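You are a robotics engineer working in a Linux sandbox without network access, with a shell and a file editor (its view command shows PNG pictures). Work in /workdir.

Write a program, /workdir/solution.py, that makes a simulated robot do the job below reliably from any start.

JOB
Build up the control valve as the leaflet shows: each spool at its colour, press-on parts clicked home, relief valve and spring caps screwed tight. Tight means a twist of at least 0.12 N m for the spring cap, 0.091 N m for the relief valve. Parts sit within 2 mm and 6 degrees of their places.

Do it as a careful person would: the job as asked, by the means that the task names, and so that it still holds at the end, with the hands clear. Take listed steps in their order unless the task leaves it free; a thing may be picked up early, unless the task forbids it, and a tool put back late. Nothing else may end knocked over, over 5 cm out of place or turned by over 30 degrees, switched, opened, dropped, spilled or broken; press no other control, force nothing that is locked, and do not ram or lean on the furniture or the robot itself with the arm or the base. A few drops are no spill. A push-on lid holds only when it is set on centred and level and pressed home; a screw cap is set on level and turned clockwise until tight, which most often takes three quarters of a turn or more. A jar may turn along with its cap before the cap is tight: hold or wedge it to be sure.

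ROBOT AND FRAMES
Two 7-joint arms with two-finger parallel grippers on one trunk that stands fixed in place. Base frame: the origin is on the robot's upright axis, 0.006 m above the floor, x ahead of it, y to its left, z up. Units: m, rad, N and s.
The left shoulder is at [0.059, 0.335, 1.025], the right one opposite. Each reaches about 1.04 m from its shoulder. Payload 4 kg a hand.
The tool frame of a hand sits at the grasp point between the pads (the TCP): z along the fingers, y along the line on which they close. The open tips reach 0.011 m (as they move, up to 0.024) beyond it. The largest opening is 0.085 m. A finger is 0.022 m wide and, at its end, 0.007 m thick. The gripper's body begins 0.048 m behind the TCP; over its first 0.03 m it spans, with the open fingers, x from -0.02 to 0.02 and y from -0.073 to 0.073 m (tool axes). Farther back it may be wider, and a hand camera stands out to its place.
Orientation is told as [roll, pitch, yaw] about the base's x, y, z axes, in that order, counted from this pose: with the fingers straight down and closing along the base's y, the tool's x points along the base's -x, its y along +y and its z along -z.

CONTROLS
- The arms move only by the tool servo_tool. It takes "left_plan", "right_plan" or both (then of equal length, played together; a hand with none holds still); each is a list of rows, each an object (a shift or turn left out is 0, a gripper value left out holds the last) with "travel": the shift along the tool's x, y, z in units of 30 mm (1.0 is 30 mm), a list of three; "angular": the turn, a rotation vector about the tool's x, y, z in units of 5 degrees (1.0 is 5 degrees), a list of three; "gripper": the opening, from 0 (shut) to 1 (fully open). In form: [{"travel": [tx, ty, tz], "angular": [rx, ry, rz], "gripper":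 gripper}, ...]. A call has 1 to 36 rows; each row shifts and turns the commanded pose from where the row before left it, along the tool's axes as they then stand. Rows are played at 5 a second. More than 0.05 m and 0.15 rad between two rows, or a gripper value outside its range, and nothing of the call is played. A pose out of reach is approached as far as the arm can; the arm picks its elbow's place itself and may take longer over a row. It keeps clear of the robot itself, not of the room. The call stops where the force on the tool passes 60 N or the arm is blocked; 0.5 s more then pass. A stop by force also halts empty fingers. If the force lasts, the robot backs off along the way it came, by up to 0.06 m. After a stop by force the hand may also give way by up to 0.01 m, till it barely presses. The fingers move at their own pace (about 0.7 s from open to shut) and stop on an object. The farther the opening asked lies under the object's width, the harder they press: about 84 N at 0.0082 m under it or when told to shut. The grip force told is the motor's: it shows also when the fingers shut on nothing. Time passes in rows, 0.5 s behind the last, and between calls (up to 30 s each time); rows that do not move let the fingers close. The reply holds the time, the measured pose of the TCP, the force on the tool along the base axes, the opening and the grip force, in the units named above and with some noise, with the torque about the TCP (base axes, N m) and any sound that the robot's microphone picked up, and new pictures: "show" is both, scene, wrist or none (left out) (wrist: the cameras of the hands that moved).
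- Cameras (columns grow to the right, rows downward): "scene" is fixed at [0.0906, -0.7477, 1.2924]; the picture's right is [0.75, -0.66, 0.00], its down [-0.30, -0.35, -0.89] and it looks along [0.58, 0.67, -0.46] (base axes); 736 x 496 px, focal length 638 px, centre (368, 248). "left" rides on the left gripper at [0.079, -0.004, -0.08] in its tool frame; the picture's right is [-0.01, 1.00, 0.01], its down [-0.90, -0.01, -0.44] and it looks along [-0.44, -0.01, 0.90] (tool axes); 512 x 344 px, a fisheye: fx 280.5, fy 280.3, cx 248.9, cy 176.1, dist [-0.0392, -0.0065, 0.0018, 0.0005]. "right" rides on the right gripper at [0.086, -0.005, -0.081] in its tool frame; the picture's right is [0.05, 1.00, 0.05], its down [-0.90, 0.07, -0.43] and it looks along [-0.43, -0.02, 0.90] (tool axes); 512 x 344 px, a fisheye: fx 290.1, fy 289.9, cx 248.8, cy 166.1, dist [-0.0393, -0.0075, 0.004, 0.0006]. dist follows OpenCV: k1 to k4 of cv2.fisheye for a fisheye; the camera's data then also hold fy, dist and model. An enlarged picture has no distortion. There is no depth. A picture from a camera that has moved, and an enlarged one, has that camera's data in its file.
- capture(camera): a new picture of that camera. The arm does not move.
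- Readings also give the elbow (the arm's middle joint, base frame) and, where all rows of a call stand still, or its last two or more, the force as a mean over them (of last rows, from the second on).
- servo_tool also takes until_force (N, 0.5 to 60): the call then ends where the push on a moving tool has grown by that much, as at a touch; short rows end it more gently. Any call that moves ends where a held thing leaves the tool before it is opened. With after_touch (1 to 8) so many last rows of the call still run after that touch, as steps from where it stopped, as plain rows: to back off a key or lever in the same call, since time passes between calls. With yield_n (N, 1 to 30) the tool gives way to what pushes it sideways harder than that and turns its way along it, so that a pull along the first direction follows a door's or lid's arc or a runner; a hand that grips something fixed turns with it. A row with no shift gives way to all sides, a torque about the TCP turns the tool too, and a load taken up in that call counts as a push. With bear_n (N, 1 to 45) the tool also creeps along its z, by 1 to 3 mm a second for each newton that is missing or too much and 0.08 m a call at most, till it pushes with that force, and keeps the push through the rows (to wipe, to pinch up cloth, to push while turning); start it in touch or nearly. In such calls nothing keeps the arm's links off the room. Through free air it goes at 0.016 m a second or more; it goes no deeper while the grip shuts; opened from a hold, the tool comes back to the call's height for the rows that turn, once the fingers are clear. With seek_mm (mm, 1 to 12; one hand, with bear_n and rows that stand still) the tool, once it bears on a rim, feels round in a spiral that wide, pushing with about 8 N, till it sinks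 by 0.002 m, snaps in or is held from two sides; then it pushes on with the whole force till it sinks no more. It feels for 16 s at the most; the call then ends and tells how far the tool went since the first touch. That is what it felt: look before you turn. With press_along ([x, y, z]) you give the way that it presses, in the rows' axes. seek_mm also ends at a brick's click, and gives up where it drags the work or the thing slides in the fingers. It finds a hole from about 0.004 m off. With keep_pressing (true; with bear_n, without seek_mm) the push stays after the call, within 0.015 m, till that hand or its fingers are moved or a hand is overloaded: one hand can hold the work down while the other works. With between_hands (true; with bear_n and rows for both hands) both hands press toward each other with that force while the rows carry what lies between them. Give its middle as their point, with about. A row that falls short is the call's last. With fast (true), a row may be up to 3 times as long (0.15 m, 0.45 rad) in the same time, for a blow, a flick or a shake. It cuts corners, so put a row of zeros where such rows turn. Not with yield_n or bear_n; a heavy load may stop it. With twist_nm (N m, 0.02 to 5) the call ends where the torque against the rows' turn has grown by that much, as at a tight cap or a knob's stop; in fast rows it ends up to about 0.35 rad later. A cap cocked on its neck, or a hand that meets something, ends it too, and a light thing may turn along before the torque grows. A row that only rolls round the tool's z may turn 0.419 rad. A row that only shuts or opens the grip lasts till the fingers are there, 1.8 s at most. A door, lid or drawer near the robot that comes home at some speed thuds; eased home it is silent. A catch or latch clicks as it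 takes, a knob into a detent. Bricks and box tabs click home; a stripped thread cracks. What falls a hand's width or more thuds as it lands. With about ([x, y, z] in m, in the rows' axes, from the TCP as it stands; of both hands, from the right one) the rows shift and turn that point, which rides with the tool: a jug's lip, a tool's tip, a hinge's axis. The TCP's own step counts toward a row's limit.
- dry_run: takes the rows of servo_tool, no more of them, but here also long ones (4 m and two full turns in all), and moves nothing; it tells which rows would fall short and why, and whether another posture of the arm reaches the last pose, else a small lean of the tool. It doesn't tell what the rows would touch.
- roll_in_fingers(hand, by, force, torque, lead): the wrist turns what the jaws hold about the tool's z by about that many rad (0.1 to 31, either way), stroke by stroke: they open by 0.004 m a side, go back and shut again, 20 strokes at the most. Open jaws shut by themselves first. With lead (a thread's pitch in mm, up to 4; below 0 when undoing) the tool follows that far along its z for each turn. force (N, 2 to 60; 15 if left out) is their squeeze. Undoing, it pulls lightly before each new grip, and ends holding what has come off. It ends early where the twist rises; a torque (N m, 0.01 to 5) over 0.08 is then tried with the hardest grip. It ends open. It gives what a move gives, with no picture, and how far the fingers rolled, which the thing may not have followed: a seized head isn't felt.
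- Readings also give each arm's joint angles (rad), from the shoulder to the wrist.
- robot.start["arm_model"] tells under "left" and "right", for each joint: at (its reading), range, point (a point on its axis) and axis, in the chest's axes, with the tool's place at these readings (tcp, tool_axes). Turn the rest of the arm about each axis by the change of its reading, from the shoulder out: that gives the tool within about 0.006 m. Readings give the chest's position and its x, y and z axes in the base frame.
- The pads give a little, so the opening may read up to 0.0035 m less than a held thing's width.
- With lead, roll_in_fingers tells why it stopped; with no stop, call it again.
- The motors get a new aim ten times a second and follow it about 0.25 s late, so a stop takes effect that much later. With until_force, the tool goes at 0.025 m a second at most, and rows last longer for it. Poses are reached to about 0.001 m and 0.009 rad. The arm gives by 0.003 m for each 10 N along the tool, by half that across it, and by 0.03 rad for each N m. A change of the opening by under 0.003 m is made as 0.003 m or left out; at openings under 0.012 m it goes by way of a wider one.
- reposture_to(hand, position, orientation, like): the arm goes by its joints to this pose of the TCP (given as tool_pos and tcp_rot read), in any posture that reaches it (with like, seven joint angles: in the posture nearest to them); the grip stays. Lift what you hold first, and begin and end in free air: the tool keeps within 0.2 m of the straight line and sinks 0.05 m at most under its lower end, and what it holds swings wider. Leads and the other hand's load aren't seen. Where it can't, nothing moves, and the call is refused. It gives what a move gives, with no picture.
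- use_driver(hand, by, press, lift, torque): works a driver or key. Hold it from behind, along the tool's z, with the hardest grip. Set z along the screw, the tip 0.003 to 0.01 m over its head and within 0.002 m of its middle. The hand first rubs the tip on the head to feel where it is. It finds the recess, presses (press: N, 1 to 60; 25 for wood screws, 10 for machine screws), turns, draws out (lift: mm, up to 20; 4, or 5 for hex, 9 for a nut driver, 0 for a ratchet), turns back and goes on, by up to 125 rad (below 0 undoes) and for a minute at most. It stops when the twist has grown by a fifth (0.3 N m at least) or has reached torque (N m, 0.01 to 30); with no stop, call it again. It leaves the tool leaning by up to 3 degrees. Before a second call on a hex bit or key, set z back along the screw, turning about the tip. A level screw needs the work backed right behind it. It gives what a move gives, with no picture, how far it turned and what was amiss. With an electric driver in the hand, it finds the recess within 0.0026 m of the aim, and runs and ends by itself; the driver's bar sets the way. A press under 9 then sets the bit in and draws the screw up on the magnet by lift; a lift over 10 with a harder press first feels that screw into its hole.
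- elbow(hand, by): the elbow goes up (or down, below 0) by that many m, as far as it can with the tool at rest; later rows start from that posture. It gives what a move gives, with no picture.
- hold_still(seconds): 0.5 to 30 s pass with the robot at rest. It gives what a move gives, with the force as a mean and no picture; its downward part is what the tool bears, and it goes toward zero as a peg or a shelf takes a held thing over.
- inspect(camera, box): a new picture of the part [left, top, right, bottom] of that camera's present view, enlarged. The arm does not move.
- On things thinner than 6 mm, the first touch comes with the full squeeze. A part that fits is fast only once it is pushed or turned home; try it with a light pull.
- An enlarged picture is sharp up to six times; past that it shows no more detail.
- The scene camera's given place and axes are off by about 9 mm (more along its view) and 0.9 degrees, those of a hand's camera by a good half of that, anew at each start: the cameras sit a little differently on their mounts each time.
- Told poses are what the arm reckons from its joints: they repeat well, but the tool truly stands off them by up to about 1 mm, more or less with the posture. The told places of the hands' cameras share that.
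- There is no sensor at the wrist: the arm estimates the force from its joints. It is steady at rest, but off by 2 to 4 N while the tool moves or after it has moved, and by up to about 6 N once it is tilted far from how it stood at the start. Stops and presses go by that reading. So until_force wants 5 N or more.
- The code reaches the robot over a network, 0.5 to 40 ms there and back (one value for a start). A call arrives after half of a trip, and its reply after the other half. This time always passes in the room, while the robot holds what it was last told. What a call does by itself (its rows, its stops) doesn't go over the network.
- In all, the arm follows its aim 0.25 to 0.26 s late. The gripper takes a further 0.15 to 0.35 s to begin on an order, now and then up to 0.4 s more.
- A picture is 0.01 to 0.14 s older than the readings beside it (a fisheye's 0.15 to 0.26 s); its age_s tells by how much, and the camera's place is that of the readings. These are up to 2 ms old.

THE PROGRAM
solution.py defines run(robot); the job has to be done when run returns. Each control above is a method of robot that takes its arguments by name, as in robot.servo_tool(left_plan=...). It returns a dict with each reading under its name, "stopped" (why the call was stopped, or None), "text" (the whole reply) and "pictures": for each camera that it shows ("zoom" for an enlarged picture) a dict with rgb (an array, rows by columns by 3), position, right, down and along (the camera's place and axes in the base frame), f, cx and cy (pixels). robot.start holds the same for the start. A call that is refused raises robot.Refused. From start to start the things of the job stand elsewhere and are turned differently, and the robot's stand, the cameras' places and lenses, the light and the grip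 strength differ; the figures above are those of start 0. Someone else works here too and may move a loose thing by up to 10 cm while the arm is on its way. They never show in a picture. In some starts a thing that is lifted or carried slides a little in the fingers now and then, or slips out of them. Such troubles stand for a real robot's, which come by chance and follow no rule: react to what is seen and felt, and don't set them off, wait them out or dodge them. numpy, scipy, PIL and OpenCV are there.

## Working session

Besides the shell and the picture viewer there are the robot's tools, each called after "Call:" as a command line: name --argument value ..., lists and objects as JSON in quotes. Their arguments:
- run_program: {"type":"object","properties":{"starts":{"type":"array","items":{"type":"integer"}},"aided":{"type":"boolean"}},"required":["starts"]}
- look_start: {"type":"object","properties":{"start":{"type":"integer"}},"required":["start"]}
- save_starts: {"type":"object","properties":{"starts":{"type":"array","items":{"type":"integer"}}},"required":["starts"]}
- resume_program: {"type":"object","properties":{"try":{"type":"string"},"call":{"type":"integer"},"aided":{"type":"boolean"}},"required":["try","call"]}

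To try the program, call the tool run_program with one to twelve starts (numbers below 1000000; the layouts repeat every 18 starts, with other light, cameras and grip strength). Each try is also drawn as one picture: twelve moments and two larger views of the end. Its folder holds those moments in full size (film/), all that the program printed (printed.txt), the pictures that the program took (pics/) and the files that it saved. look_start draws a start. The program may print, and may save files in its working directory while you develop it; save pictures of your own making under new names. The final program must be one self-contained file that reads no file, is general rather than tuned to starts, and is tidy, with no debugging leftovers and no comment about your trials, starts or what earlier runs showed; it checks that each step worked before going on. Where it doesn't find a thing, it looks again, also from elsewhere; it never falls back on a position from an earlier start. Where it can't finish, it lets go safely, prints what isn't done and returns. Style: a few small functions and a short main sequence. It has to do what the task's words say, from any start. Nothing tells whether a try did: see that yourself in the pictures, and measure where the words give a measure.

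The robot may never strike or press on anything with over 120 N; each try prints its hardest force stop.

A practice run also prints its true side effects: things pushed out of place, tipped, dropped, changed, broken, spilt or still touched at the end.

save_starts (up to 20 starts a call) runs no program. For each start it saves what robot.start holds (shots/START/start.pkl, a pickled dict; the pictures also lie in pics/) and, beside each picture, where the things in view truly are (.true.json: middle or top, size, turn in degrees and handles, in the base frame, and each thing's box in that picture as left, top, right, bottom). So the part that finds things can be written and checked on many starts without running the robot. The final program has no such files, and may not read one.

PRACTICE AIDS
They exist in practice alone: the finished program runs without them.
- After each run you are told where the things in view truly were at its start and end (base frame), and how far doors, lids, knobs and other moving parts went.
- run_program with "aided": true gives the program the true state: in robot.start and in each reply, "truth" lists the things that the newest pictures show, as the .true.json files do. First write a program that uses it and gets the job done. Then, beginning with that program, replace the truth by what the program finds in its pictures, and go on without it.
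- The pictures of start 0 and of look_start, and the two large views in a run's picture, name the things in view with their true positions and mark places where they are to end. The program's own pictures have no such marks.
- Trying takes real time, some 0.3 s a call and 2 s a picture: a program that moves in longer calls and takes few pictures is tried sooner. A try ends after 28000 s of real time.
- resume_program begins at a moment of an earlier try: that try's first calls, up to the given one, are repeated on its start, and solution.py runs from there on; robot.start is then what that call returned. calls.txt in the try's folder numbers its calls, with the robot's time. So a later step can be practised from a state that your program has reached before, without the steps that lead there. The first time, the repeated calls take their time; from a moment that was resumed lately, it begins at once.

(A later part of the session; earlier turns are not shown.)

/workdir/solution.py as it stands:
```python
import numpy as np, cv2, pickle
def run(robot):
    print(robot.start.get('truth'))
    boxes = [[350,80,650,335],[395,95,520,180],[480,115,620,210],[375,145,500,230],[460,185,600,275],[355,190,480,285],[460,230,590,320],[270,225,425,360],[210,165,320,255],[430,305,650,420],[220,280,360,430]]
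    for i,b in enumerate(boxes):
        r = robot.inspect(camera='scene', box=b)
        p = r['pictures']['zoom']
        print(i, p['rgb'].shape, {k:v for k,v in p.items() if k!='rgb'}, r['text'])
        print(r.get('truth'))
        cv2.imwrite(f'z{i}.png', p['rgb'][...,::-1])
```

View /workdir/runs/002_start0/film.png

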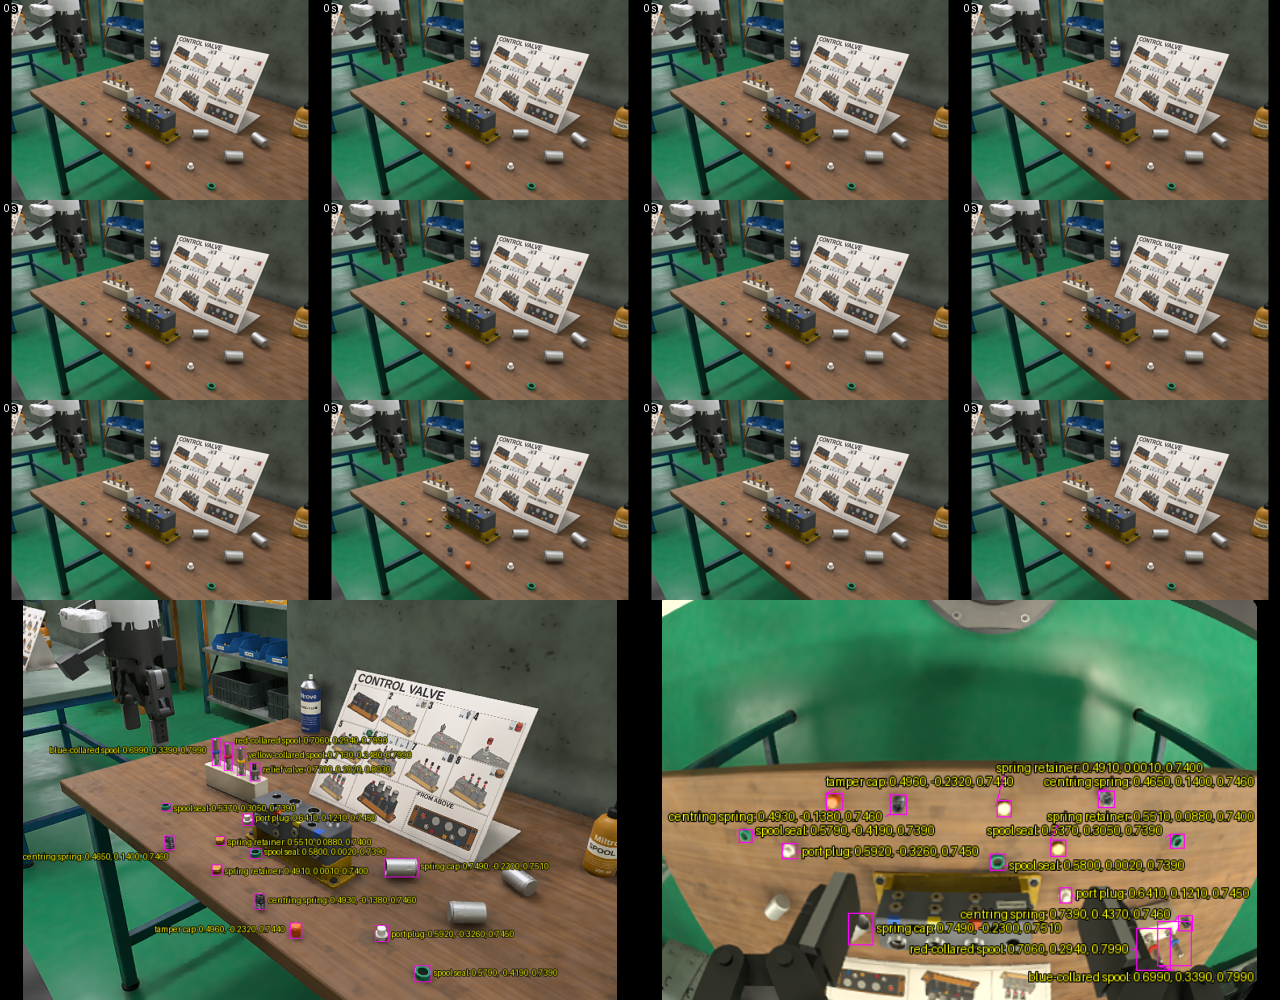

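Call:
save_starts --starts '[18,19,20,21,22,23,24,25,26,27,28,29,30,31,32,33,34,35,36,39]'

```text
shots/18: start.pkl, pics/000_scene.true.json, pics/000_right.true.json, pics/000_left.true.json
shots/19: start.pkl, pics/000_scene.true.json, pics/000_right.true.json, pics/000_left.true.json
shots/20: start.pkl, pics/000_scene.true.json, pics/000_right.true.json, pics/000_left.true.json
shots/21: start.pkl, pics/000_scene.true.json, pics/000_right.true.json, pics/000_left.true.json
shots/22: start.pkl, pics/000_scene.true.json, pics/000_right.true.json, pics/000_left.true.json
shots/23: start.pkl, pics/000_scene.true.json, pics/000_right.true.json, pics/000_left.true.json
shots/24: start.pkl, pics/000_scene.true.json, pics/000_right.true.json, pics/000_left.true.json
shots/25: start.pkl, pics/000_scene.true.json, pics/000_right.true.json, pics/000_left.true.json
shots/26: start.pkl, pics/000_scene.true.json, pics/000_right.true.json, pics/000_left.true.json
shots/27: start.pkl, pics/000_scene.true.json, pics/000_right.true.json, pics/000_left.true.json
shots/28: start.pkl, pics/000_scene.true.json, pics/000_right.true.json, pics/000_left.true.json
shots/29: start.pkl, pics/000_scene.true.json, pics/000_right.true.json, pics/000_left.true.json
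shots/30: start.pkl, pics/000_scene.true.json, pics/000_right.true.json, pics/000_left.true.json
shots/31: start.pkl, pics/000_scene.true.json, pics/000_right.true.json, pics/000_left.true.json
shots/32: start.pkl, pics/000_scene.true.json, pics/000_right.true.json, pics/000_left.true.json
shots/33: start.pkl, pics/000_scene.true.json, pics/000_right.true.json, pics/000_left.true.json
shots/34: start.pkl, pics/000_scene.true.json, pics/000_right.true.json, pics/000_left.true.json
shots/35: start.pkl, pics/000_scene.true.json, pics/000_right.true.json, pics/000_left.true.json
shots/36: start.pkl, pics/000_scene.true.json, pics/000_right.true.json, pics/000_left.true.json
shots/39: start.pkl, pics/000_scene.true.json, pics/000_right.true.json, pics/000_left.true.json
```

```bash
cd /workdir && python3 - <<'EOF'
import json,pickle,numpy as np,collections,os
for s in sorted(map(int,os.listdir('shots')),key=lambda s:(s%18,s)):
    d=json.load(open(f'/workdir/shots/{s}/pics/000_scene.true.json'))
    T=d['things']
    sp=[t for t in T if 'collared' in t['name']][0]
    g=lambda n:[t['centre'][:2] for t in T if t['name']==n]
    print(s,'spool',sp['size'][2],'table',min(t['foot_top_z'][0] for t in T),[(t['name'],t['tilt']) for t in T if t['tilt']!=0],g('relief valve'),g('tamper cap'),g('port plug'))
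EOF
```

```text
0 spool 0.122 table 0.734 [('spring cap', 90)] [[0.72, 0.202]] [[0.496, -0.232]] [[0.641, 0.121], [0.592, -0.326]]
18 spool 0.122 table 0.734 [('spring cap', 90)] [[0.72, 0.202]] [[0.496, -0.232]] [[0.641, 0.121], [0.592, -0.326]]
36 spool 0.122 table 0.734 [('spring cap', 90)] [[0.72, 0.202]] [[0.496, -0.232]] [[0.641, 0.121], [0.592, -0.326]]
1 spool 0.13 table 0.742 [] [[0.742, 0.071]] [[0.52, -0.386]] [[0.634, 0.154], [0.622, 0.108]]
19 spool 0.13 table 0.742 [] [[0.742, 0.071]] [[0.52, -0.386]] [[0.634, 0.154], [0.622, 0.108]]
2 spool 0.136 table 0.732 [] [[0.567, 0.271]] [[0.667, 0.304]] [[0.438, 0.188], [0.57, -0.193]]
20 spool 0.136 table 0.732 [] [[0.567, 0.271]] [[0.667, 0.304]] [[0.438, 0.188], [0.57, -0.193]]
3 spool 0.134 table 0.75 [] [[0.771, 0.104]] [[0.558, -0.281]] [[0.543, -0.216], [0.553, -0.081]]
21 spool 0.134 table 0.75 [('spring cap', 90)] [[0.771, 0.104]] [[0.558, -0.281]] [[0.543, -0.216], [0.553, -0.081]]
39 spool 0.134 table 0.75 [] [[0.771, 0.104]] [[0.558, -0.281]] [[0.543, -0.216], [0.553, -0.081]]
4 spool 0.143 table 0.732 [] [[0.668, 0.173]] [[0.393, -0.281]] [[0.58, -0.187], [0.621, -0.31]]
22 spool 0.143 table 0.732 [] [[0.668, 0.173]] [[0.393, -0.281]] [[0.58, -0.187], [0.621, -0.31]]
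5 spool 0.132 table 0.749 [] [[0.675, 0.392]] [[0.753, 0.18]] [[0.565, 0.17], [0.558, -0.191]]
23 spool 0.132 table 0.749 [('spring cap', 90)] [[0.675, 0.392]] [[0.753, 0.18]] [[0.565, 0.17], [0.558, -0.191]]
6 spool 0.127 table 0.732 [] [[0.578, 0.19]] [[0.673, 0.38]] [[0.603, -0.452], [0.6, 0.351]]
24 spool 0.127 table 0.732 [] [[0.578, 0.19]] [[0.673, 0.38]] [[0.603, -0.453], [0.6, 0.351]]
7 spool 0.124 table 0.73 [] [[0.685, 0.08]] [[0.393, -0.027]] [[0.774, 0.34], [0.42, -0.278]]
25 spool 0.124 table 0.73 [] [[0.685, 0.08]] [[0.393, -0.027]] [[0.774, 0.34], [0.42, -0.278]]
8 spool 0.138 table 0.734 [('spring cap', 90)] [[0.61, 0.165]] [[0.55, -0.047]] [[0.526, 0.174], [0.491, -0.352]]
26 spool 0.138 table 0.734 [] [[0.61, 0.165]] [[0.55, -0.047]] [[0.526, 0.174], [0.491, -0.352]]
9 spool 0.127 table 0.749 [] [[0.709, 0.106]] [[0.477, 0.015]] [[0.62, -0.277], [0.48, 0.213]]
27 spool 0.127 table 0.749 [] [[0.709, 0.106]] [[0.477, 0.015]] [[0.62, -0.277], [0.48, 0.213]]
10 spool 0.128 table 0.746 [] [[0.669, 0.241]] [[0.408, 0.185]] [[0.465, 0.107], [0.472, -0.088]]
28 spool 0.128 table 0.746 [] [[0.669, 0.241]] [[0.408, 0.185]] [[0.465, 0.107], [0.472, -0.088]]
11 spool 0.14 table 0.734 [('spring cap', 90)] [[0.56, 0.174]] [[0.712, -0.149]] [[0.558, -0.445], [0.679, 0.039]]
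29 spool 0.14 table 0.734 [] [[0.56, 0.174]] [[0.712, -0.149]] [[0.558, -0.445], [0.679, 0.039]]
12 spool 0.127 table 0.735 [] [[0.682, 0.198]] [[0.426, 0.232]] [[0.508, 0.065], [0.631, -0.254]]
30 spool 0.127 table 0.735 [] [[0.682, 0.198]] [[0.426, 0.232]] [[0.508, 0.065], [0.631, -0.254]]
13 spool 0.137 table 0.74 [] [[0.467, 0.178]] [[0.422, 0.085]] [[0.475, -0.25], [0.369, -0.072]]
31 spool 0.137 table 0.74 [] [[0.467, 0.178]] [[0.422, 0.085]] [[0.475, -0.25], [0.369, -0.072]]
14 spool 0.126 table 0.734 [] [[0.651, 0.054]] [[0.438, -0.443]] [[0.48, -0.018], [0.479, -0.338]]
32 spool 0.126 table 0.734 [] [[0.651, 0.054]] [[0.438, -0.443]] [[0.48, -0.018], [0.479, -0.338]]
15 spool 0.134 table 0.735 [] [[0.644, 0.062]] [[0.564, -0.425]] [[0.542, -0.053], [0.487, -0.342]]
33 spool 0.134 table 0.735 [] [[0.644, 0.062]] [[0.564, -0.425]] [[0.542, -0.053], [0.487, -0.342]]
16 spool 0.127 table 0.742 [] [[0.679, 0.109]] [[0.558, -0.029]] [[0.62, -0.314], [0.436, -0.466]]
34 spool 0.127 table 0.742 [] [[0.679, 0.109]] [[0.558, -0.029]] [[0.62, -0.314], [0.436, -0.466]]
17 spool 0.14 table 0.737 [] [[0.605, 0.129]] [[0.372, 0.061]] [[0.53, 0.419], [0.512, -0.369]]
35 spool 0.14 table 0.737 [] [[0.605, 0.129]] [[0.372, 0.061]] [[0.53, 0.419], [0.512, -0.369]]
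```

```bash
cd /workdir && mkdir -p dev && cat > dev/base0.py <<'EOF'
import numpy as np, cv2, pickle, time
from scipy.spatial.transform import Rotation as Rot
np.set_printoptions(precision=4, suppress=True, linewidth=200)
DOWN = np.diag([-1., 1., -1.])
def rpy(r=0,p=0,y=0): return Rot.from_euler('xyz',[r,p,y]).as_matrix() @ DOWN
class Hand:
    def __init__(s, robot, side):
        s.robot=robot; s.side=side; s.take(robot.start); s.n=0
    def take(s, r):
        s.last=r
        s.p=np.array(r[s.side+'_tool_pos']); s.R=rpy(*r[s.side+'_tcp_rot'])
        s.q=np.array(r[s.side+'_joint angles']); s.F=np.array(r[s.side+'_force']); s.w=r[s.side+'_gripper_width']; s.T=np.array(r[s.side+'_wrist_torque']); s.gf=r[s.side+'_gripper_force']
        return r
    def rows(s, way, step=0.04, turn=0.14, grip=None):
        p,R=s.p,s.R; out=[]
        for P,Q in way:
            P=np.array(P,float); Q=R if Q is None else Q
            rv=Rot.from_matrix(R.T@Q).as_rotvec()
            n=max(1,int(np.ceil(max(np.linalg.norm(P-p)/step,np.linalg.norm(rv)/turn))))
            d=(P-p)/n
            for i in range(n):
                out.append({'travel':(R.T@d/0.03).tolist(),'angular':(np.degrees(rv/n)/5).tolist()})
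                R=R@Rot.from_rotvec(rv/n).as_matrix()
            p=P
        if grip is not None: out[0]['gripper']=float(np.clip(grip/0.085,0,1))
        return out
    def play(s, rows, **kw):
        for i in range(0,len(rows),36):
            r=s.take(s.robot.servo_tool(**{s.side+'_plan':rows[i:i+36]},**kw))
            if r['stopped']: break
        return r
    def go(s,P,Q=None,step=0.04,turn=0.14,grip=None,**kw):
        return s.play(s.rows([(P,Q)],step,turn,grip),**kw)
    def grip(s,w,**kw):
        return s.play([{'gripper':float(np.clip(w/0.085,0,1))}],**kw)
    def say(s,tag):
        r=s.last
        extra=[l for l in r['text'].split('\n') if not l.startswith(('t:','left_','right_','chest'))]
        print(f"[{tag}] t={r['t']} p={s.p} rot={r[s.side+'_tcp_rot']} F={s.F} T={s.T} w={s.w} gf={s.gf} stop={r['stopped']} {extra}")
    def snap(s,name,box=None):
        r=s.robot.capture(camera=s.side) if box is None else s.robot.inspect(camera=s.side,box=box)
        pic=list(r['pictures'].values())[0]
        pic=dict(pic); pic['tp']=s.p; pic['tR']=s.R; pic['side']=s.side; pic['w']=s.w; pic['q']=s.q
        cv2.imwrite(name+'.png',pic['rgb'][...,::-1]); pickle.dump(pic,open(name+'.pkl','wb'))
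        return pic
def scene_zoom(robot,name,P,half=0.08):
    c=robot.scene0 if hasattr(robot,'scene0') else None
    if SC.get('c') is None:
        SC['c']=robot.start['pictures']['scene'] if 'scene' in (robot.start.get('pictures') or {}) else robot.capture(camera='scene')['pictures']['scene']
    c=SC['c']; d=np.array(P)-c['position']; z=d@c['along']
    u=c['cx']+c['f']*(d@c['right'])/z; v=c['cy']+c['f']*(d@c['down'])/z; h=c['f']*half/z
    r=robot.inspect(camera='scene',box=[max(0,int(u-h*1.48)),max(0,int(v-h)),min(736,int(u+h*1.48)),min(496,int(v+h))])
    pic=r['pictures']['zoom']
    cv2.imwrite(name+'.png',pic['rgb'][...,::-1]); pickle.dump(dict(pic),open(name+'.pkl','wb'))
    return r
SC={}
EOF
cat dev/base0.py > solution.py; cat >> solution.py <<'EOF'
def run(robot):
    R=Hand(robot,'right'); L=Hand(robot,'left')
    t=time.time()
    r=R.go([0.66,-0.06,1.0],rpy()); print(r['text']); print([k for k in r]); print(time.time()-t); t=time.time()
    R.snap('a0'); print(time.time()-t); t=time.time()
    r=robot.capture(camera='right'); print(r['text'],[k for k in r])
    R.go([0.66,-0.06,1.0],rpy()); R.say('again')
    R.go([0.66,-0.06,1.0],rpy()); R.say('again')
    R.play([{}]); R.say('still')
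    R.go([0.68,-0.06,0.9],rpy()); R.say('low'); print(R.q)
    R.snap('a1'); t=time.time()
    p=R.snap('a2',[130,80,370,240]); print({k:v for k,v in p.items() if k!='rgb'}); print(time.time()-t); t=time.time()
    p=R.snap('a3',[0,0,512,344]); print({k:v for k,v in p.items() if k!='rgb'})
    R.grip(0); R.say('shut')
    R.snap('a4')
    p=R.snap('a5',[190,230,310,330]); print({k:v for k,v in p.items() if k!='rgb'})
    scene_zoom(robot,'s0',R.p+[0,0,0.06],0.13)
    R.grip(0.036); R.say('36')
    R.go([0.62,-0.06,0.93],rpy(y=-0.72-1.57)); R.say('turn'); print(R.q)
    scene_zoom(robot,'s1',R.p+[0,0,0.06],0.1)
    R.go([0.62,-0.06,0.93],rpy(y=-0.72)); R.say('turn'); print(R.q)
    scene_zoom(robot,'s2',R.p+[0,0,0.06],0.1)
    t=time.time()
    for x in [0.74,0.78,0.82]:
        print(robot.dry_run(right_plan=R.rows([([x,-0.33,0.75],rpy())],step=1,turn=3))['text'])
    print(time.time()-t)
    R.go([0.55,-0.3,1.05],rpy(p=0.45),grip=0.085); R.say('survey'); print(R.q)
    R.snap('a6')
    R.go([0.65,-0.3,0.95],rpy(p=0.2),grip=0.085); R.say('survey'); print(R.q)
    R.snap('a7')
    p=R.snap('a8',[70,0,430,240]); print({k:v for k,v in p.items() if k!='rgb'})
EOF
```

```text
(no output)
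```

Call:
run_program --starts '[0]'

```text
start 0: the program ran to its end; ended at 20 s after 27 calls; force stops 0; side effects: none; picture: runs/004_start0/film.png
truly, at the start (base frame, m): red-collared spool middle [0.706, 0.294, 0.799], turned -15.0 degrees; centring spring middle [0.739, 0.437, 0.746], turned -70.0 degrees; yellow-collared spool middle [0.713, 0.248, 0.799], turned 125.0 degrees; centring spring middle [0.493, -0.138, 0.746], turned -48.0 degrees; blue-collared spool middle [0.699, 0.339, 0.799], turned -85.0 degrees; centring spring middle [0.465, 0.14, 0.746], turned -126.0 degrees; port plug middle [0.641, 0.121, 0.745], turned 74.0 degrees; port plug middle [0.592, -0.326, 0.745], turned -153.0 degrees; relief valve middle [0.72, 0.202, 0.803], turned 56.0 degrees; tamper cap middle [0.496, -0.232, 0.744], turned 143.0 degrees; spool seal middle [0.579, -0.419, 0.739], turned 175.0 degrees; spool seal middle [0.58, 0.002, 0.739], turned 6.0 degrees; spool seal middle [0.537, 0.305, 0.739], turned -39.0 degrees; spring retainer middle [0.551, 0.088, 0.74], turned -62.0 degrees; spring retainer middle [0.491, 0.001, 0.74], turned 93.0 degrees; spring cap middle [0.749, -0.23, 0.751], turned -41.0 degrees
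truly, at the end (base frame, m): red-collared spool middle [0.706, 0.294, 0.799], turned -15.0 degrees; centring spring middle [0.739, 0.437, 0.746], turned -70.0 degrees; yellow-collared spool middle [0.713, 0.248, 0.799], turned 125.0 degrees; centring spring middle [0.493, -0.138, 0.746], turned -48.0 degrees; blue-collared spool middle [0.699, 0.339, 0.799], turned -85.0 degrees; centring spring middle [0.465, 0.14, 0.746], turned -126.0 degrees; port plug middle [0.641, 0.121, 0.745], turned 74.0 degrees; port plug middle [0.592, -0.326, 0.745], turned -153.0 degrees; relief valve middle [0.72, 0.202, 0.803], turned 56.0 degrees; tamper cap middle [0.496, -0.232, 0.744], turned 143.0 degrees; spool seal middle [0.579, -0.419, 0.739], turned 175.0 degrees; spool seal middle [0.58, 0.002, 0.739], turned 6.0 degrees; spool seal middle [0.537, 0.305, 0.739], turned -39.0 degrees; spring retainer middle [0.551, 0.088, 0.74], turned -62.0 degrees; spring retainer middle [0.491, 0.001, 0.74], turned 93.0 degrees; spring cap middle [0.749, -0.23, 0.751], turned -41.0 degrees
.349]"]
{'position': array([ 0.5932, -0.0646,  0.9808]), 'right': array([-0.0593,  0.9974, -0.0422]), 'down': array([0.9006, 0.0717, 0.4288]), 'along': array([ 0.4307, -0.0126, -0.9024]), 'f': 1063.3, 'cx': 250.4, 'cy': -213.8, 'age_s': 0.186, 'tp': array([ 0.6794, -0.0595,  0.9   ]), 'tR': array([[-1.   , -0.007, -0.   ],
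       [-0.007,  1.   ,  0.003],
       [-0.   ,  0.003, -1.   ]]), 'side': 'right', 'w': 0.0, 'q': array([ 0.38 ,  1.042, -0.105,  0.621,  0.089,  1.478,  2.707])}
[36] t=9.1 p=[ 0.6794 -0.0595  0.9   ] rot=[0.003, 0.0, 0.007] F=[ 0.2 -0.7  0.3] T=[-0.06  0.06 -0.19] w=0.036 gf=0.1 stop=None ["right joints allow a turn about the tool's z of: [6.109, -0.349]"]
[turn] t=13.0 p=[ 0.6204 -0.0598  0.93  ] rot=[-0.002, 0.0, -2.295] F=[-0.2 -1.2 -1.4] T=[ 0.14 -0.21 -0.11] w=0.036 gf=0.1 stop=None ["right joints allow a turn about the tool's z of: [3.84, -2.793]"]
[ 0.59   0.853  0.353  0.944 -0.269  1.382  0.545]
[turn] t=15.9 p=[ 0.62   -0.0594  0.931 ] rot=[0.004, -0.002, -0.714] F=[ 0.5 -2.7 -0.9] T=[ 0.29 -0.07 -0.21] w=0.036 gf=0.2 stop=None ["right joints allow a turn about the tool's z of: [5.411, -1.222]"]
[ 0.45   0.84   0.005  0.941 -0.003  1.356  1.983]
every row is in reach
every row is in reach
right hand would fall short: row 1 (row 1: joint 4 at its end (1 is at the shoulder); short by 0.048 m and 0.087 rad; no clear posture reaches the last pose from here; it does with the tool turned by [0.0, -0.262, 0.0] rad about the base axes)
0.3963649272918701
[survey] t=18.3 p=[ 0.5488 -0.3009  1.0506] rot=[0.007, 0.427, 0.0] F=[-0.3 -1.1  0.4] T=[ 0.31 -0.03 -0.23] w=0.0848 gf=0.0 stop=None ["right joints allow a turn about the tool's z of: [0.0, 0.0]"]
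[ 0.016  0.81  -0.077  0.71   0.016  2.049  3.063]
[survey] t=19.6 p=[ 0.6485 -0.2997  0.9461] rot=[-0.007, 0.23, 0.004] F=[-0.7  0.6 -0.8] T=[-0.26 -0.06 -0.17] w=0.0848 gf=0.0 stop=None ["right joints allow a turn about the tool's z of: [6.283, 0.0]"]
[ 0.024  0.969 -0.079  0.656  0.058  1.749  3.072]
{'position': array([ 0.5827, -0.3035,  1.0452]), 'right': array([-0.0659,  0.9971, -0.0396]), 'down': array([0.9744, 0.0729, 0.2124]), 'along': array([ 0.2147, -0.0246, -0.9764]), 'f': 292.3, 'cx': 253.3, 'cy': 329.0, 'age_s': 0.179, 'tp': array([ 0.6485, -0.2997,  0.9461]), 'tR': array([[-0.9737, -0.0056, -0.2279],
       [-0.0039,  1.    , -0.0079],
       [ 0.228 , -0.0068, -0.9736]]), 'side': 'right', 'w': 0.0848, 'q': array([ 0.024,  0.969, -0.079,  0.656,  0.058,  1.749,  3.072])}
```

```bash
cd /workdir; d=$(ls -d runs/* | tail -1); echo $d; cat $d/printed.txt
cat > dev/mont.py <<'EOF'
import sys,cv2,numpy as np
def mont(files,out,cols=2,w=736,h=496):
    ims=[]
    for f in files:
        im=cv2.imread(f) if isinstance(f,str) else f
        k=min(w/im.shape[1],h/im.shape[0]); im=cv2.resize(im,None,fx=k,fy=k,interpolation=cv2.INTER_AREA if k<1 else cv2.INTER_CUBIC)[:h,:w]
        c=np.zeros((h,w,3),np.uint8); c[:im.shape[0],:im.shape[1]]=im
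        if isinstance(f,str): cv2.putText(c,'/'.join(f.split('/')[-2:])[:-4],(4,14),0,0.45,(0,255,255),1)
        ims.append(c)
    while len(ims)%cols: ims.append(np.zeros((h,w,3),np.uint8))
    cv2.imwrite(out,np.vstack([np.hstack(ims[i:i+cols]) for i in range(0,len(ims),cols)]))
if __name__=='__main__':
    cols=int(sys.argv[1]); w=1472//cols if cols>1 else 736
    mont(sys.argv[2:],'/workdir/tmp/m.png',cols,w,int(w*496/736))
EOF
python3 dev/mont.py 2 $d/a[0-5].png
```

```text
runs/004_start0
t: 2.4
left_tool_pos: [0.474, 0.2652, 1.0738]
left_tcp_rot: [0.0, 0.0, 0.002]
left_force: [0.5, 0.2, 0.5]
left_wrist_torque: [-0.04, 0.08, 0.0]
left_gripper_width: 0.0853
left_gripper_force: 0.0
left_joint angles: [-0.103, 0.283, -0.347, 1.454, 0.096, 1.421, 2.894]
left_elbow: [0.174, 0.347, 1.4298]
right_tool_pos: [0.66, -0.0605, 0.9997]
right_tcp_rot: [-0.002, 0.0, -0.002]
right_force: [-1.6, -1.1, 0.6]
right_wrist_torque: [-0.02, -0.24, -0.23]
right_gripper_width: 0.0853
right_gripper_force: 0.2
right_joint angles: [0.401, 0.976, -0.093, 0.447, 0.079, 1.723, 2.698]
right_elbow: [0.3821, -0.199, 1.2611]
right joints allow a turn about the tool's z of: [5.934, -0.349]
chest position: [-0.0001, 0.0, 1.0246]
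chest axes: [[1.0, 0.0, 0.0], [0.0, 1.0, 0.0], [0.0, 0.0, 1.0]]
['stopped', 'text', 't', 'left_tool_pos', 'left_tcp_rot', 'left_force', 'left_wrist_torque', 'left_gripper_width', 'left_gripper_force', 'left_joint angles', 'left_elbow', 'right_tool_pos', 'right_tcp_rot', 'right_force', 'right_wrist_torque', 'right_gripper_width', 'right_gripper_force', 'right_joint angles', 'right_elbow', "right joints allow a turn about the tool's z of", 'chest position', 'chest axes', 'pictures']
1.1542601585388184
0.9739224910736084
taken ['stopped', 'text', 'taken', 'pictures']
[again] t=3.1 p=[ 0.6597 -0.0602  1.0003] rot=[-0.002, 0.0, -0.002] F=[-1.8 -1.   0. ] T=[ 0.   -0.18 -0.26] w=0.0853 gf=0.1 stop=None ["right joints allow a turn about the tool's z of: [5.934, -0.349]"]
[again] t=3.9 p=[ 0.6603 -0.0594  1.0003] rot=[-0.002, 0.0, -0.002] F=[-1.6 -2.1  0.2] T=[ 0.12 -0.24 -0.38] w=0.0853 gf=0.1 stop=None ["right joints allow a turn about the tool's z of: [5.934, -0.349]"]
[still] t=4.6 p=[ 0.6604 -0.0595  1.0003] rot=[-0.002, 0.0, -0.002] F=[-1.6 -2.1  0.2] T=[ 0.14 -0.26 -0.38] w=0.0853 gf=0.0 stop=None ["right joints allow a turn about the tool's z of: [5.934, -0.349]"]
[low] t=5.8 p=[ 0.6794 -0.0596  0.8999] rot=[0.001, 0.0, 0.007] F=[ 0.  -0.7  0. ] T=[-0.05  0.05 -0.2 ] w=0.0853 gf=0.1 stop=None ["right joints allow a turn about the tool's z of: [6.109, -0.349]"]
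[ 0.38   1.044 -0.105  0.621  0.089  1.478  2.707]
{'position': array([ 0.5932, -0.0646,  0.9807]), 'right': array([-0.0593,  0.9974, -0.0423]), 'down': array([0.9008, 0.0717, 0.4283]), 'along': array([ 0.4302, -0.0127, -0.9026]), 'f': 557.3, 'cx': 252.8, 'cy': 269.6, 'age_s': 0.182, 'tp': array([ 0.6794, -0.0596,  0.8999]), 'tR': array([[-1.   , -0.007, -0.   ],
       [-0.007,  1.   ,  0.001],
       [ 0.   ,  0.001, -1.   ]]), 'side': 'right', 'w': 0.0853, 'q': array([ 0.38 ,  1.044, -0.105,  0.621,  0.089,  1.478,  2.707])}
0.6779501438140869
{'position': array([ 0.5932, -0.0646,  0.9806]), 'right': array([-0.0593,  0.9974, -0.0423]), 'down': array([0.9008, 0.0717, 0.4284]), 'along': array([ 0.4303, -0.0127, -0.9026]), 'f': 119.4, 'cx': 255.8, 'cy': 255.8, 'age_s': 0.179, 'tp': array([ 0.6794, -0.0596,  0.8999]), 'tR': array([[-1.   , -0.007, -0.   ],
       [-0.007,  1.   ,  0.001],
       [ 0.   ,  0.001, -1.   ]]), 'side': 'right', 'w': 0.0853, 'q': array([ 0.38 ,  1.044, -0.105,  0.621,  0.089,  1.478,  2.707])}
[shut] t=7.7 p=[ 0.6794 -0.0595  0.9   ] rot=[0.003, 0.0, 0.007] F=[ 0.1 -0.6  0.3] T=[-0.06  0.04 -0.2 ] w=0.0 gf=62.7 stop=None ["right joints allow a turn about the tool's z of: [6.109, -0.349]"]
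{'position': array([ 0.5932, -0.0646,  0.9808]), 'right': array([-0.0593,  0.9974, -0.0422]), 'down': array([0.9006, 0.0717, 0.4288]), 'along': array([ 0.4307, -0.0126, -0.9024]), 'f': 1063.3, 'cx': 250.4, 'cy': -213.8, 'age_s': 0.186, 'tp': array([ 0.6794, -0.0595,  0.9   ]), 'tR': array([[-1.   , -0.007, -0.   ],
       [-0.007,  1.   ,  0.003],
       [-0.   ,  0.003, -1.   ]]), 'side': 'right', 'w': 0.0, 'q': array([ 0.38 ,  1.042, -0.105,  0.621,  0.089,  1.478,  2.707])}
[36] t=9.1 p=[ 0.6794 -0.0595  0.9   ] rot=[0.003, 0.0, 0.007] F=[ 0.2 -0.7  0.3] T=[-0.06  0.06 -0.19] w=0.036 gf=0.1 stop=None ["right joints allow a turn about the tool's z of: [6.109, -0.349]"]
[turn] t=13.0 p=[ 0.6204 -0.0598  0.93  ] rot=[-0.002, 0.0, -2.295] F=[-0.2 -1.2 -1.4] T=[ 0.14 -0.21 -0.11] w=0.036 gf=0.1 stop=None ["right joints allow a turn about the tool's z of: [3.84, -2.793]"]
[ 0.59   0.853  0.353  0.944 -0.269  1.382  0.545]
[turn] t=15.9 p=[ 0.62   -0.0594  0.931 ] rot=[0.004, -0.002, -0.714] F=[ 0.5 -2.7 -0.9] T=[ 0.29 -0.07 -0.21] w=0.036 gf=0.2 stop=None ["right joints allow a turn about the tool's z of: [5.411, -1.222]"]
[ 0.45   0.84   0.005  0.941 -0.003  1.356  1.983]
every row is in reach
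every row is in reach
right hand would fall short: row 1 (row 1: joint 4 at its end (1 is at the shoulder); short by 0.048 m and 0.087 rad; no clear posture reaches the last pose from here; it does with the tool turned by [0.0, -0.262, 0.0] rad about the base axes)
0.3963649272918701
[survey] t=18.3 p=[ 0.5488 -0.3009  1.0506] rot=[0.007, 0.427, 0.0] F=[-0.3 -1.1  0.4] T=[ 0.31 -0.03 -0.23] w=0.0848 gf=0.0 stop=None ["right joints allow a turn about the tool's z of: [0.0, 0.0]"]
[ 0.016  0.81  -0.077  0.71   0.016  2.049  3.063]
[survey] t=19.6 p=[ 0.6485 -0.2997  0.9461] rot=[-0.007, 0.23, 0.004] F=[-0.7  0.6 -0.8] T=[-0.26 -0.06 -0.17] w=0.0848 gf=0.0 stop=None ["right joints allow a turn about the tool's z of: [6.283, 0.0]"]
[ 0.024  0.969 -0.079  0.656  0.058  1.749  3.072]
{'position': array([ 0.5827, -0.3035,  1.0452]), 'right': array([-0.0659,  0.9971, -0.0396]), 'down': array([0.9744, 0.0729, 0.2124]), 'along': array([ 0.2147, -0.0246, -0.9764]), 'f': 292.3, 'cx': 253.3, 'cy': 329.0, 'age_s': 0.179, 'tp': array([ 0.6485, -0.2997,  0.9461]), 'tR': array([[-0.9737, -0.0056, -0.2279],
       [-0.0039,  1.    , -0.0079],
       [ 0.228 , -0.0068, -0.9736]]), 'side': 'right', 'w': 0.0848, 'q': array([ 0.024,  0.969, -0.079,  0.656,  0.058,  1.749,  3.072])}
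```

View /workdir/tmp/m.png

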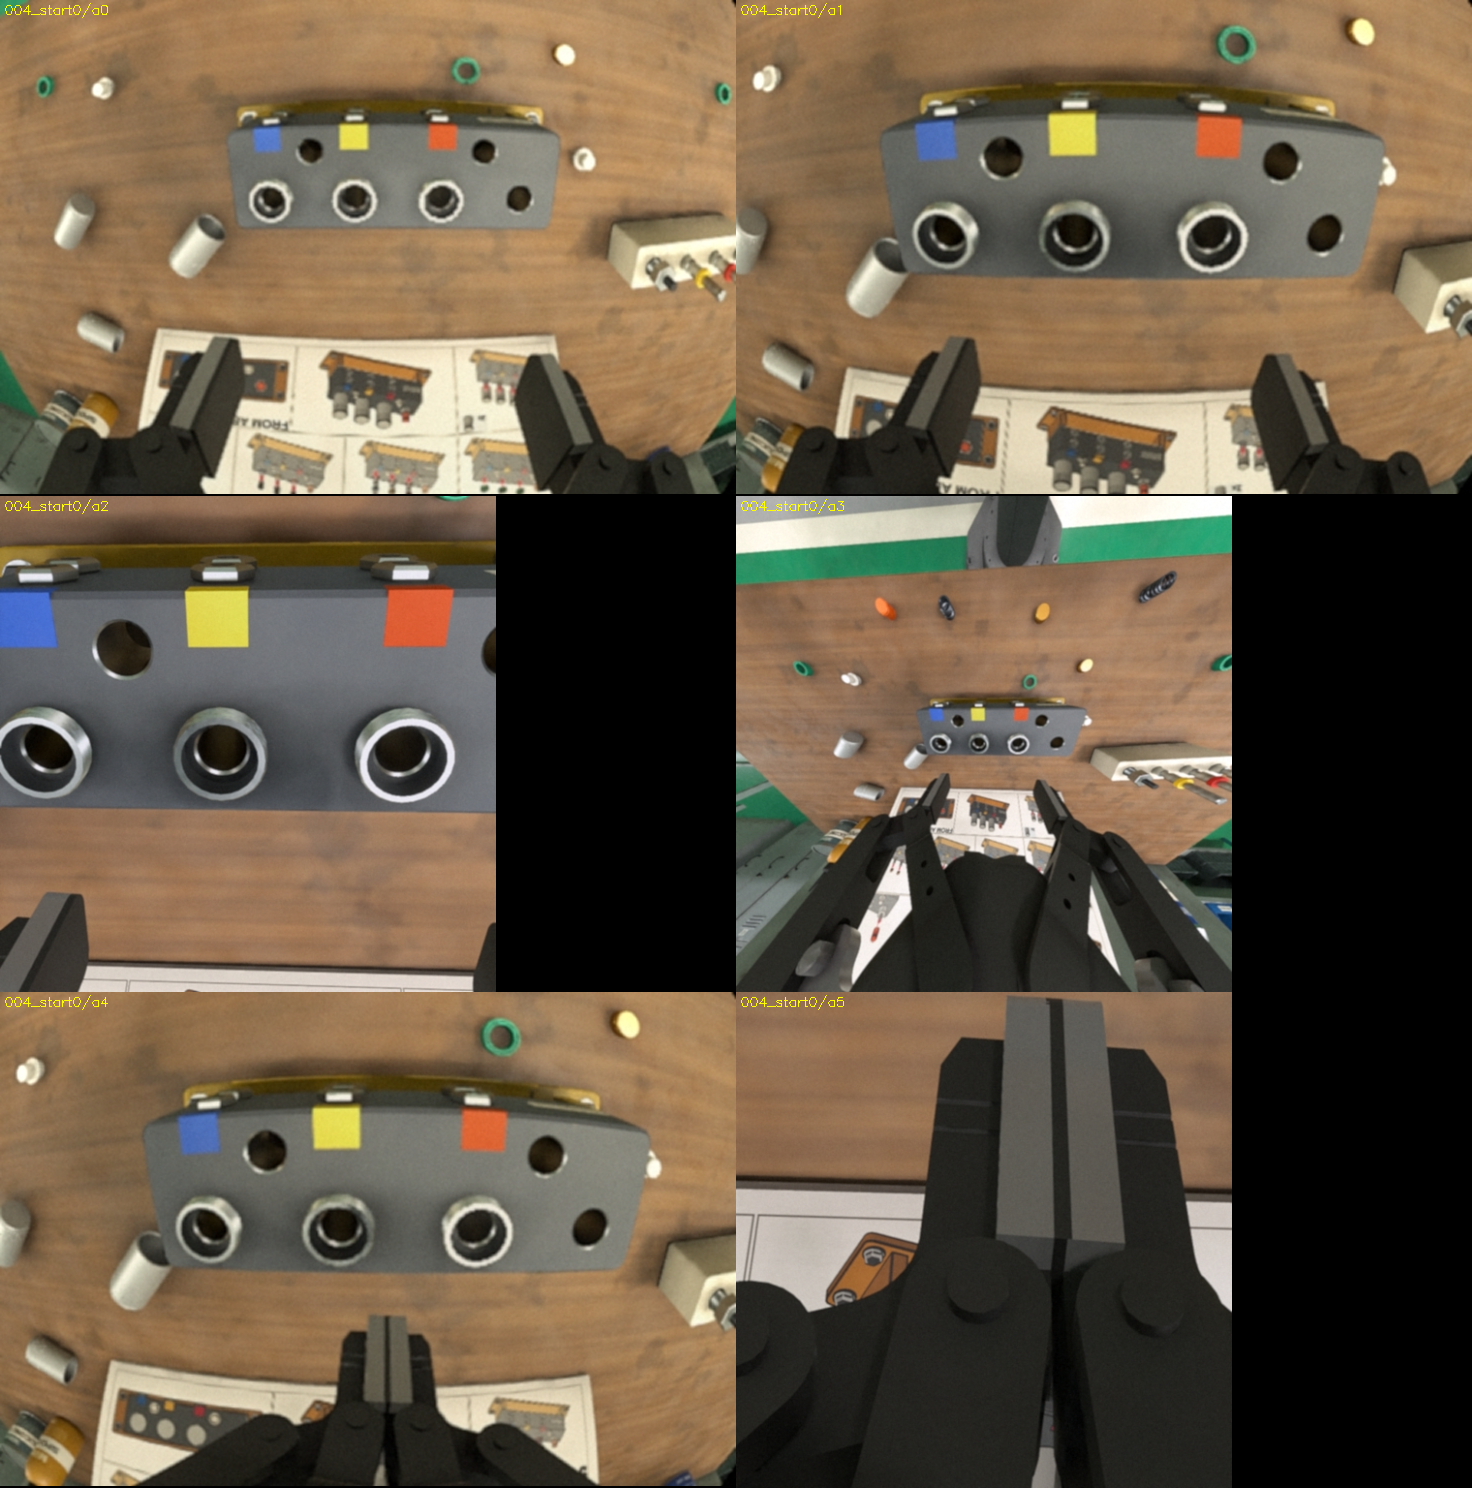

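```bash
cd /workdir && d=$(ls -d runs/* | tail -1); python3 dev/mont.py 2 $d/s[0-2].png $d/a[6-8].png
```

```text
(no output)
```

View /workdir/tmp/m.png

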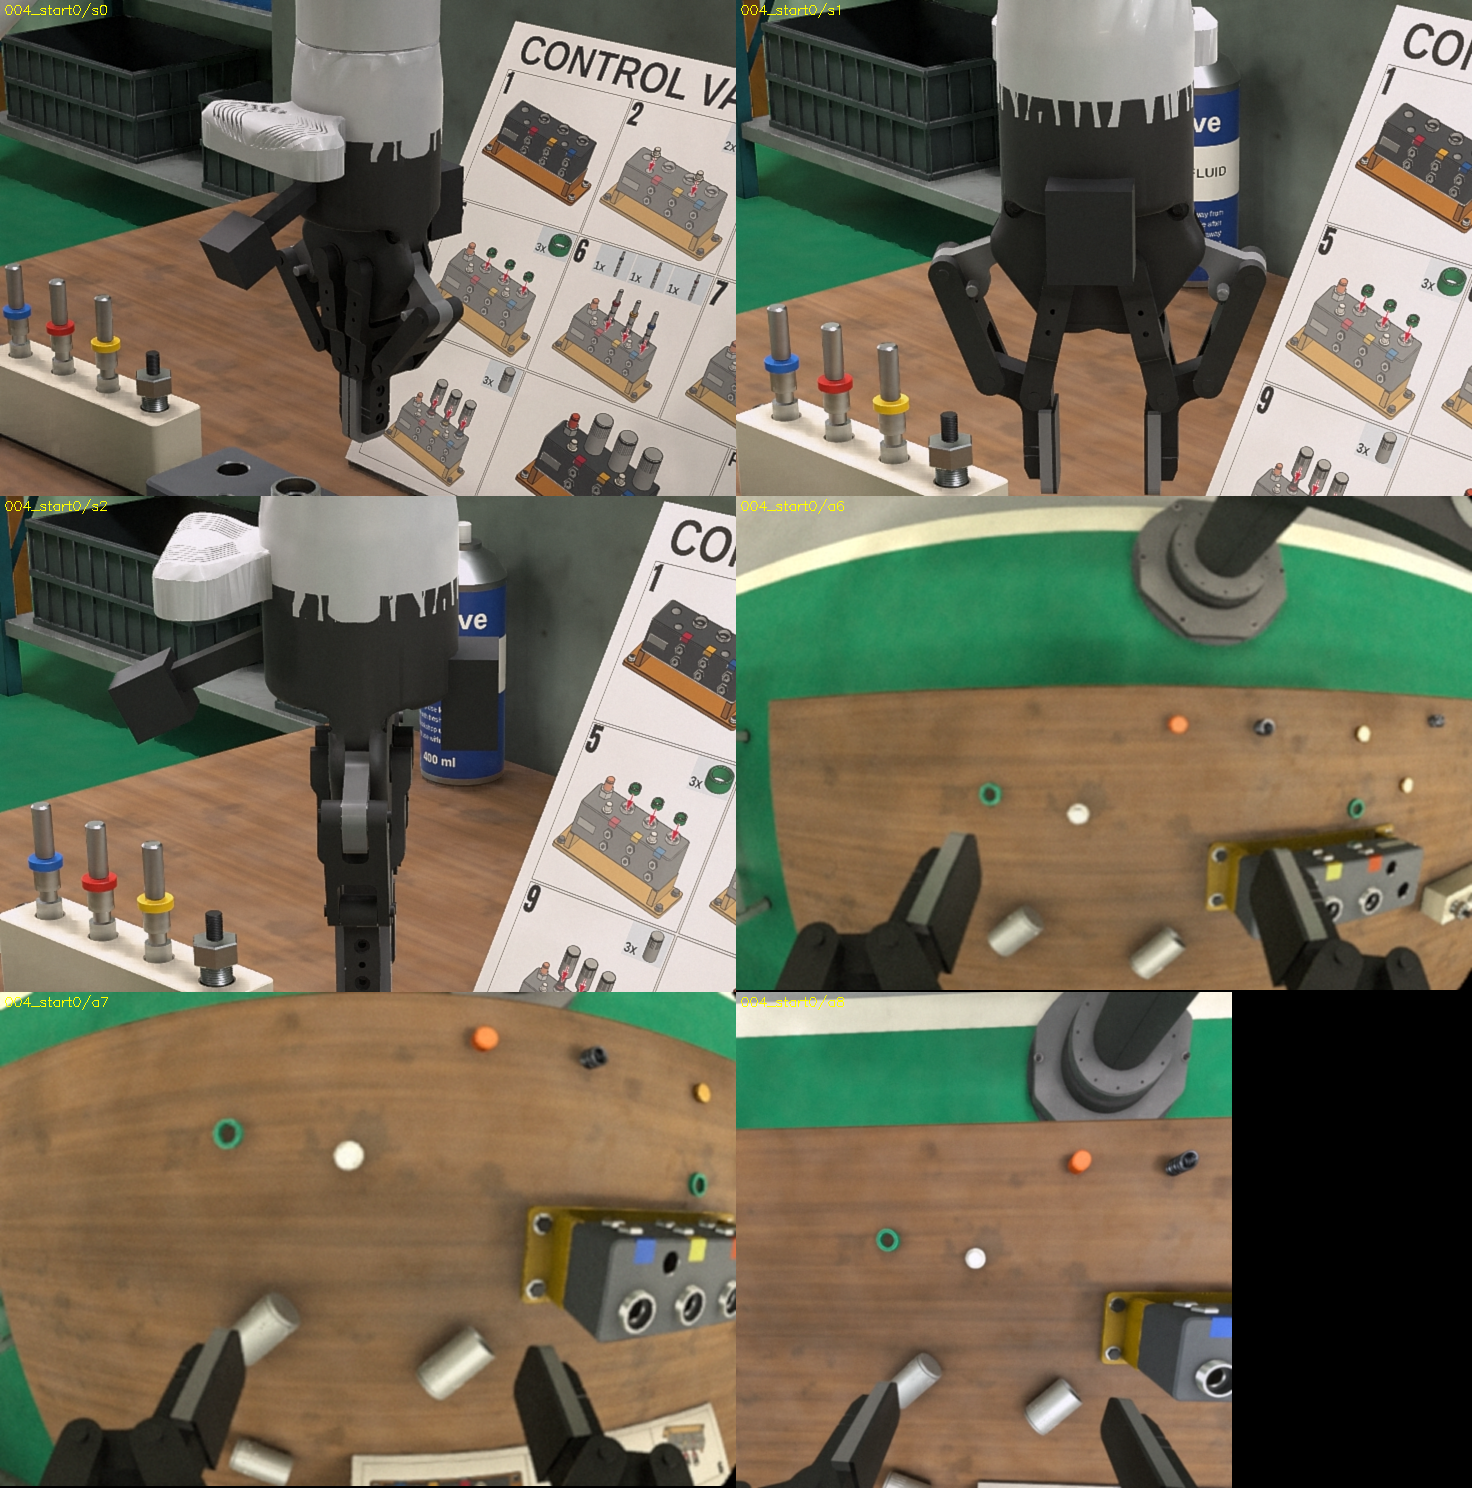

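```bash
cd /workdir && cat dev/base0.py > solution.py; cat >> solution.py <<'EOF'
def run(robot):
    n=0
    for side,sg in (('right',-1),('left',1)):
        H=Hand(robot,side)
        H.go([0.35,sg*0.58,1.08],rpy(0,0,sg*1.0)); H.say('park'); print(H.q)
    for side,sg in (('right',-1),('left',1)):
        H=Hand(robot,side); H.play([{}])
        for x,y,pitch in ((0.62,0.48,-0.6),(0.84,0.48,-0.75),(0.82,0.08,-0.75),(0.62,0.08,-0.6)):
            az=np.arctan2(sg*(y-0.335),x-0.06)
            yaw=sg*max(0,sg*az+0.3)
            R=Rot.from_rotvec(pitch*np.array([-np.sin(az*0.5),np.cos(az*0.5),0])).as_matrix()@rpy(0,0,yaw)
            H.go([x,sg*y,1.08],R); H.play([{}]); H.say('view'); print(H.q, np.degrees(Rot.from_matrix(R.T@H.R).magnitude()))
            H.snap(f'v{n}',[85,0,413,90]); n+=1
        H.go([0.35,sg*0.58,1.08],rpy(0,0,sg*1.0)); H.say('park'); print(H.q)
EOF
```

```text
(no output)
```

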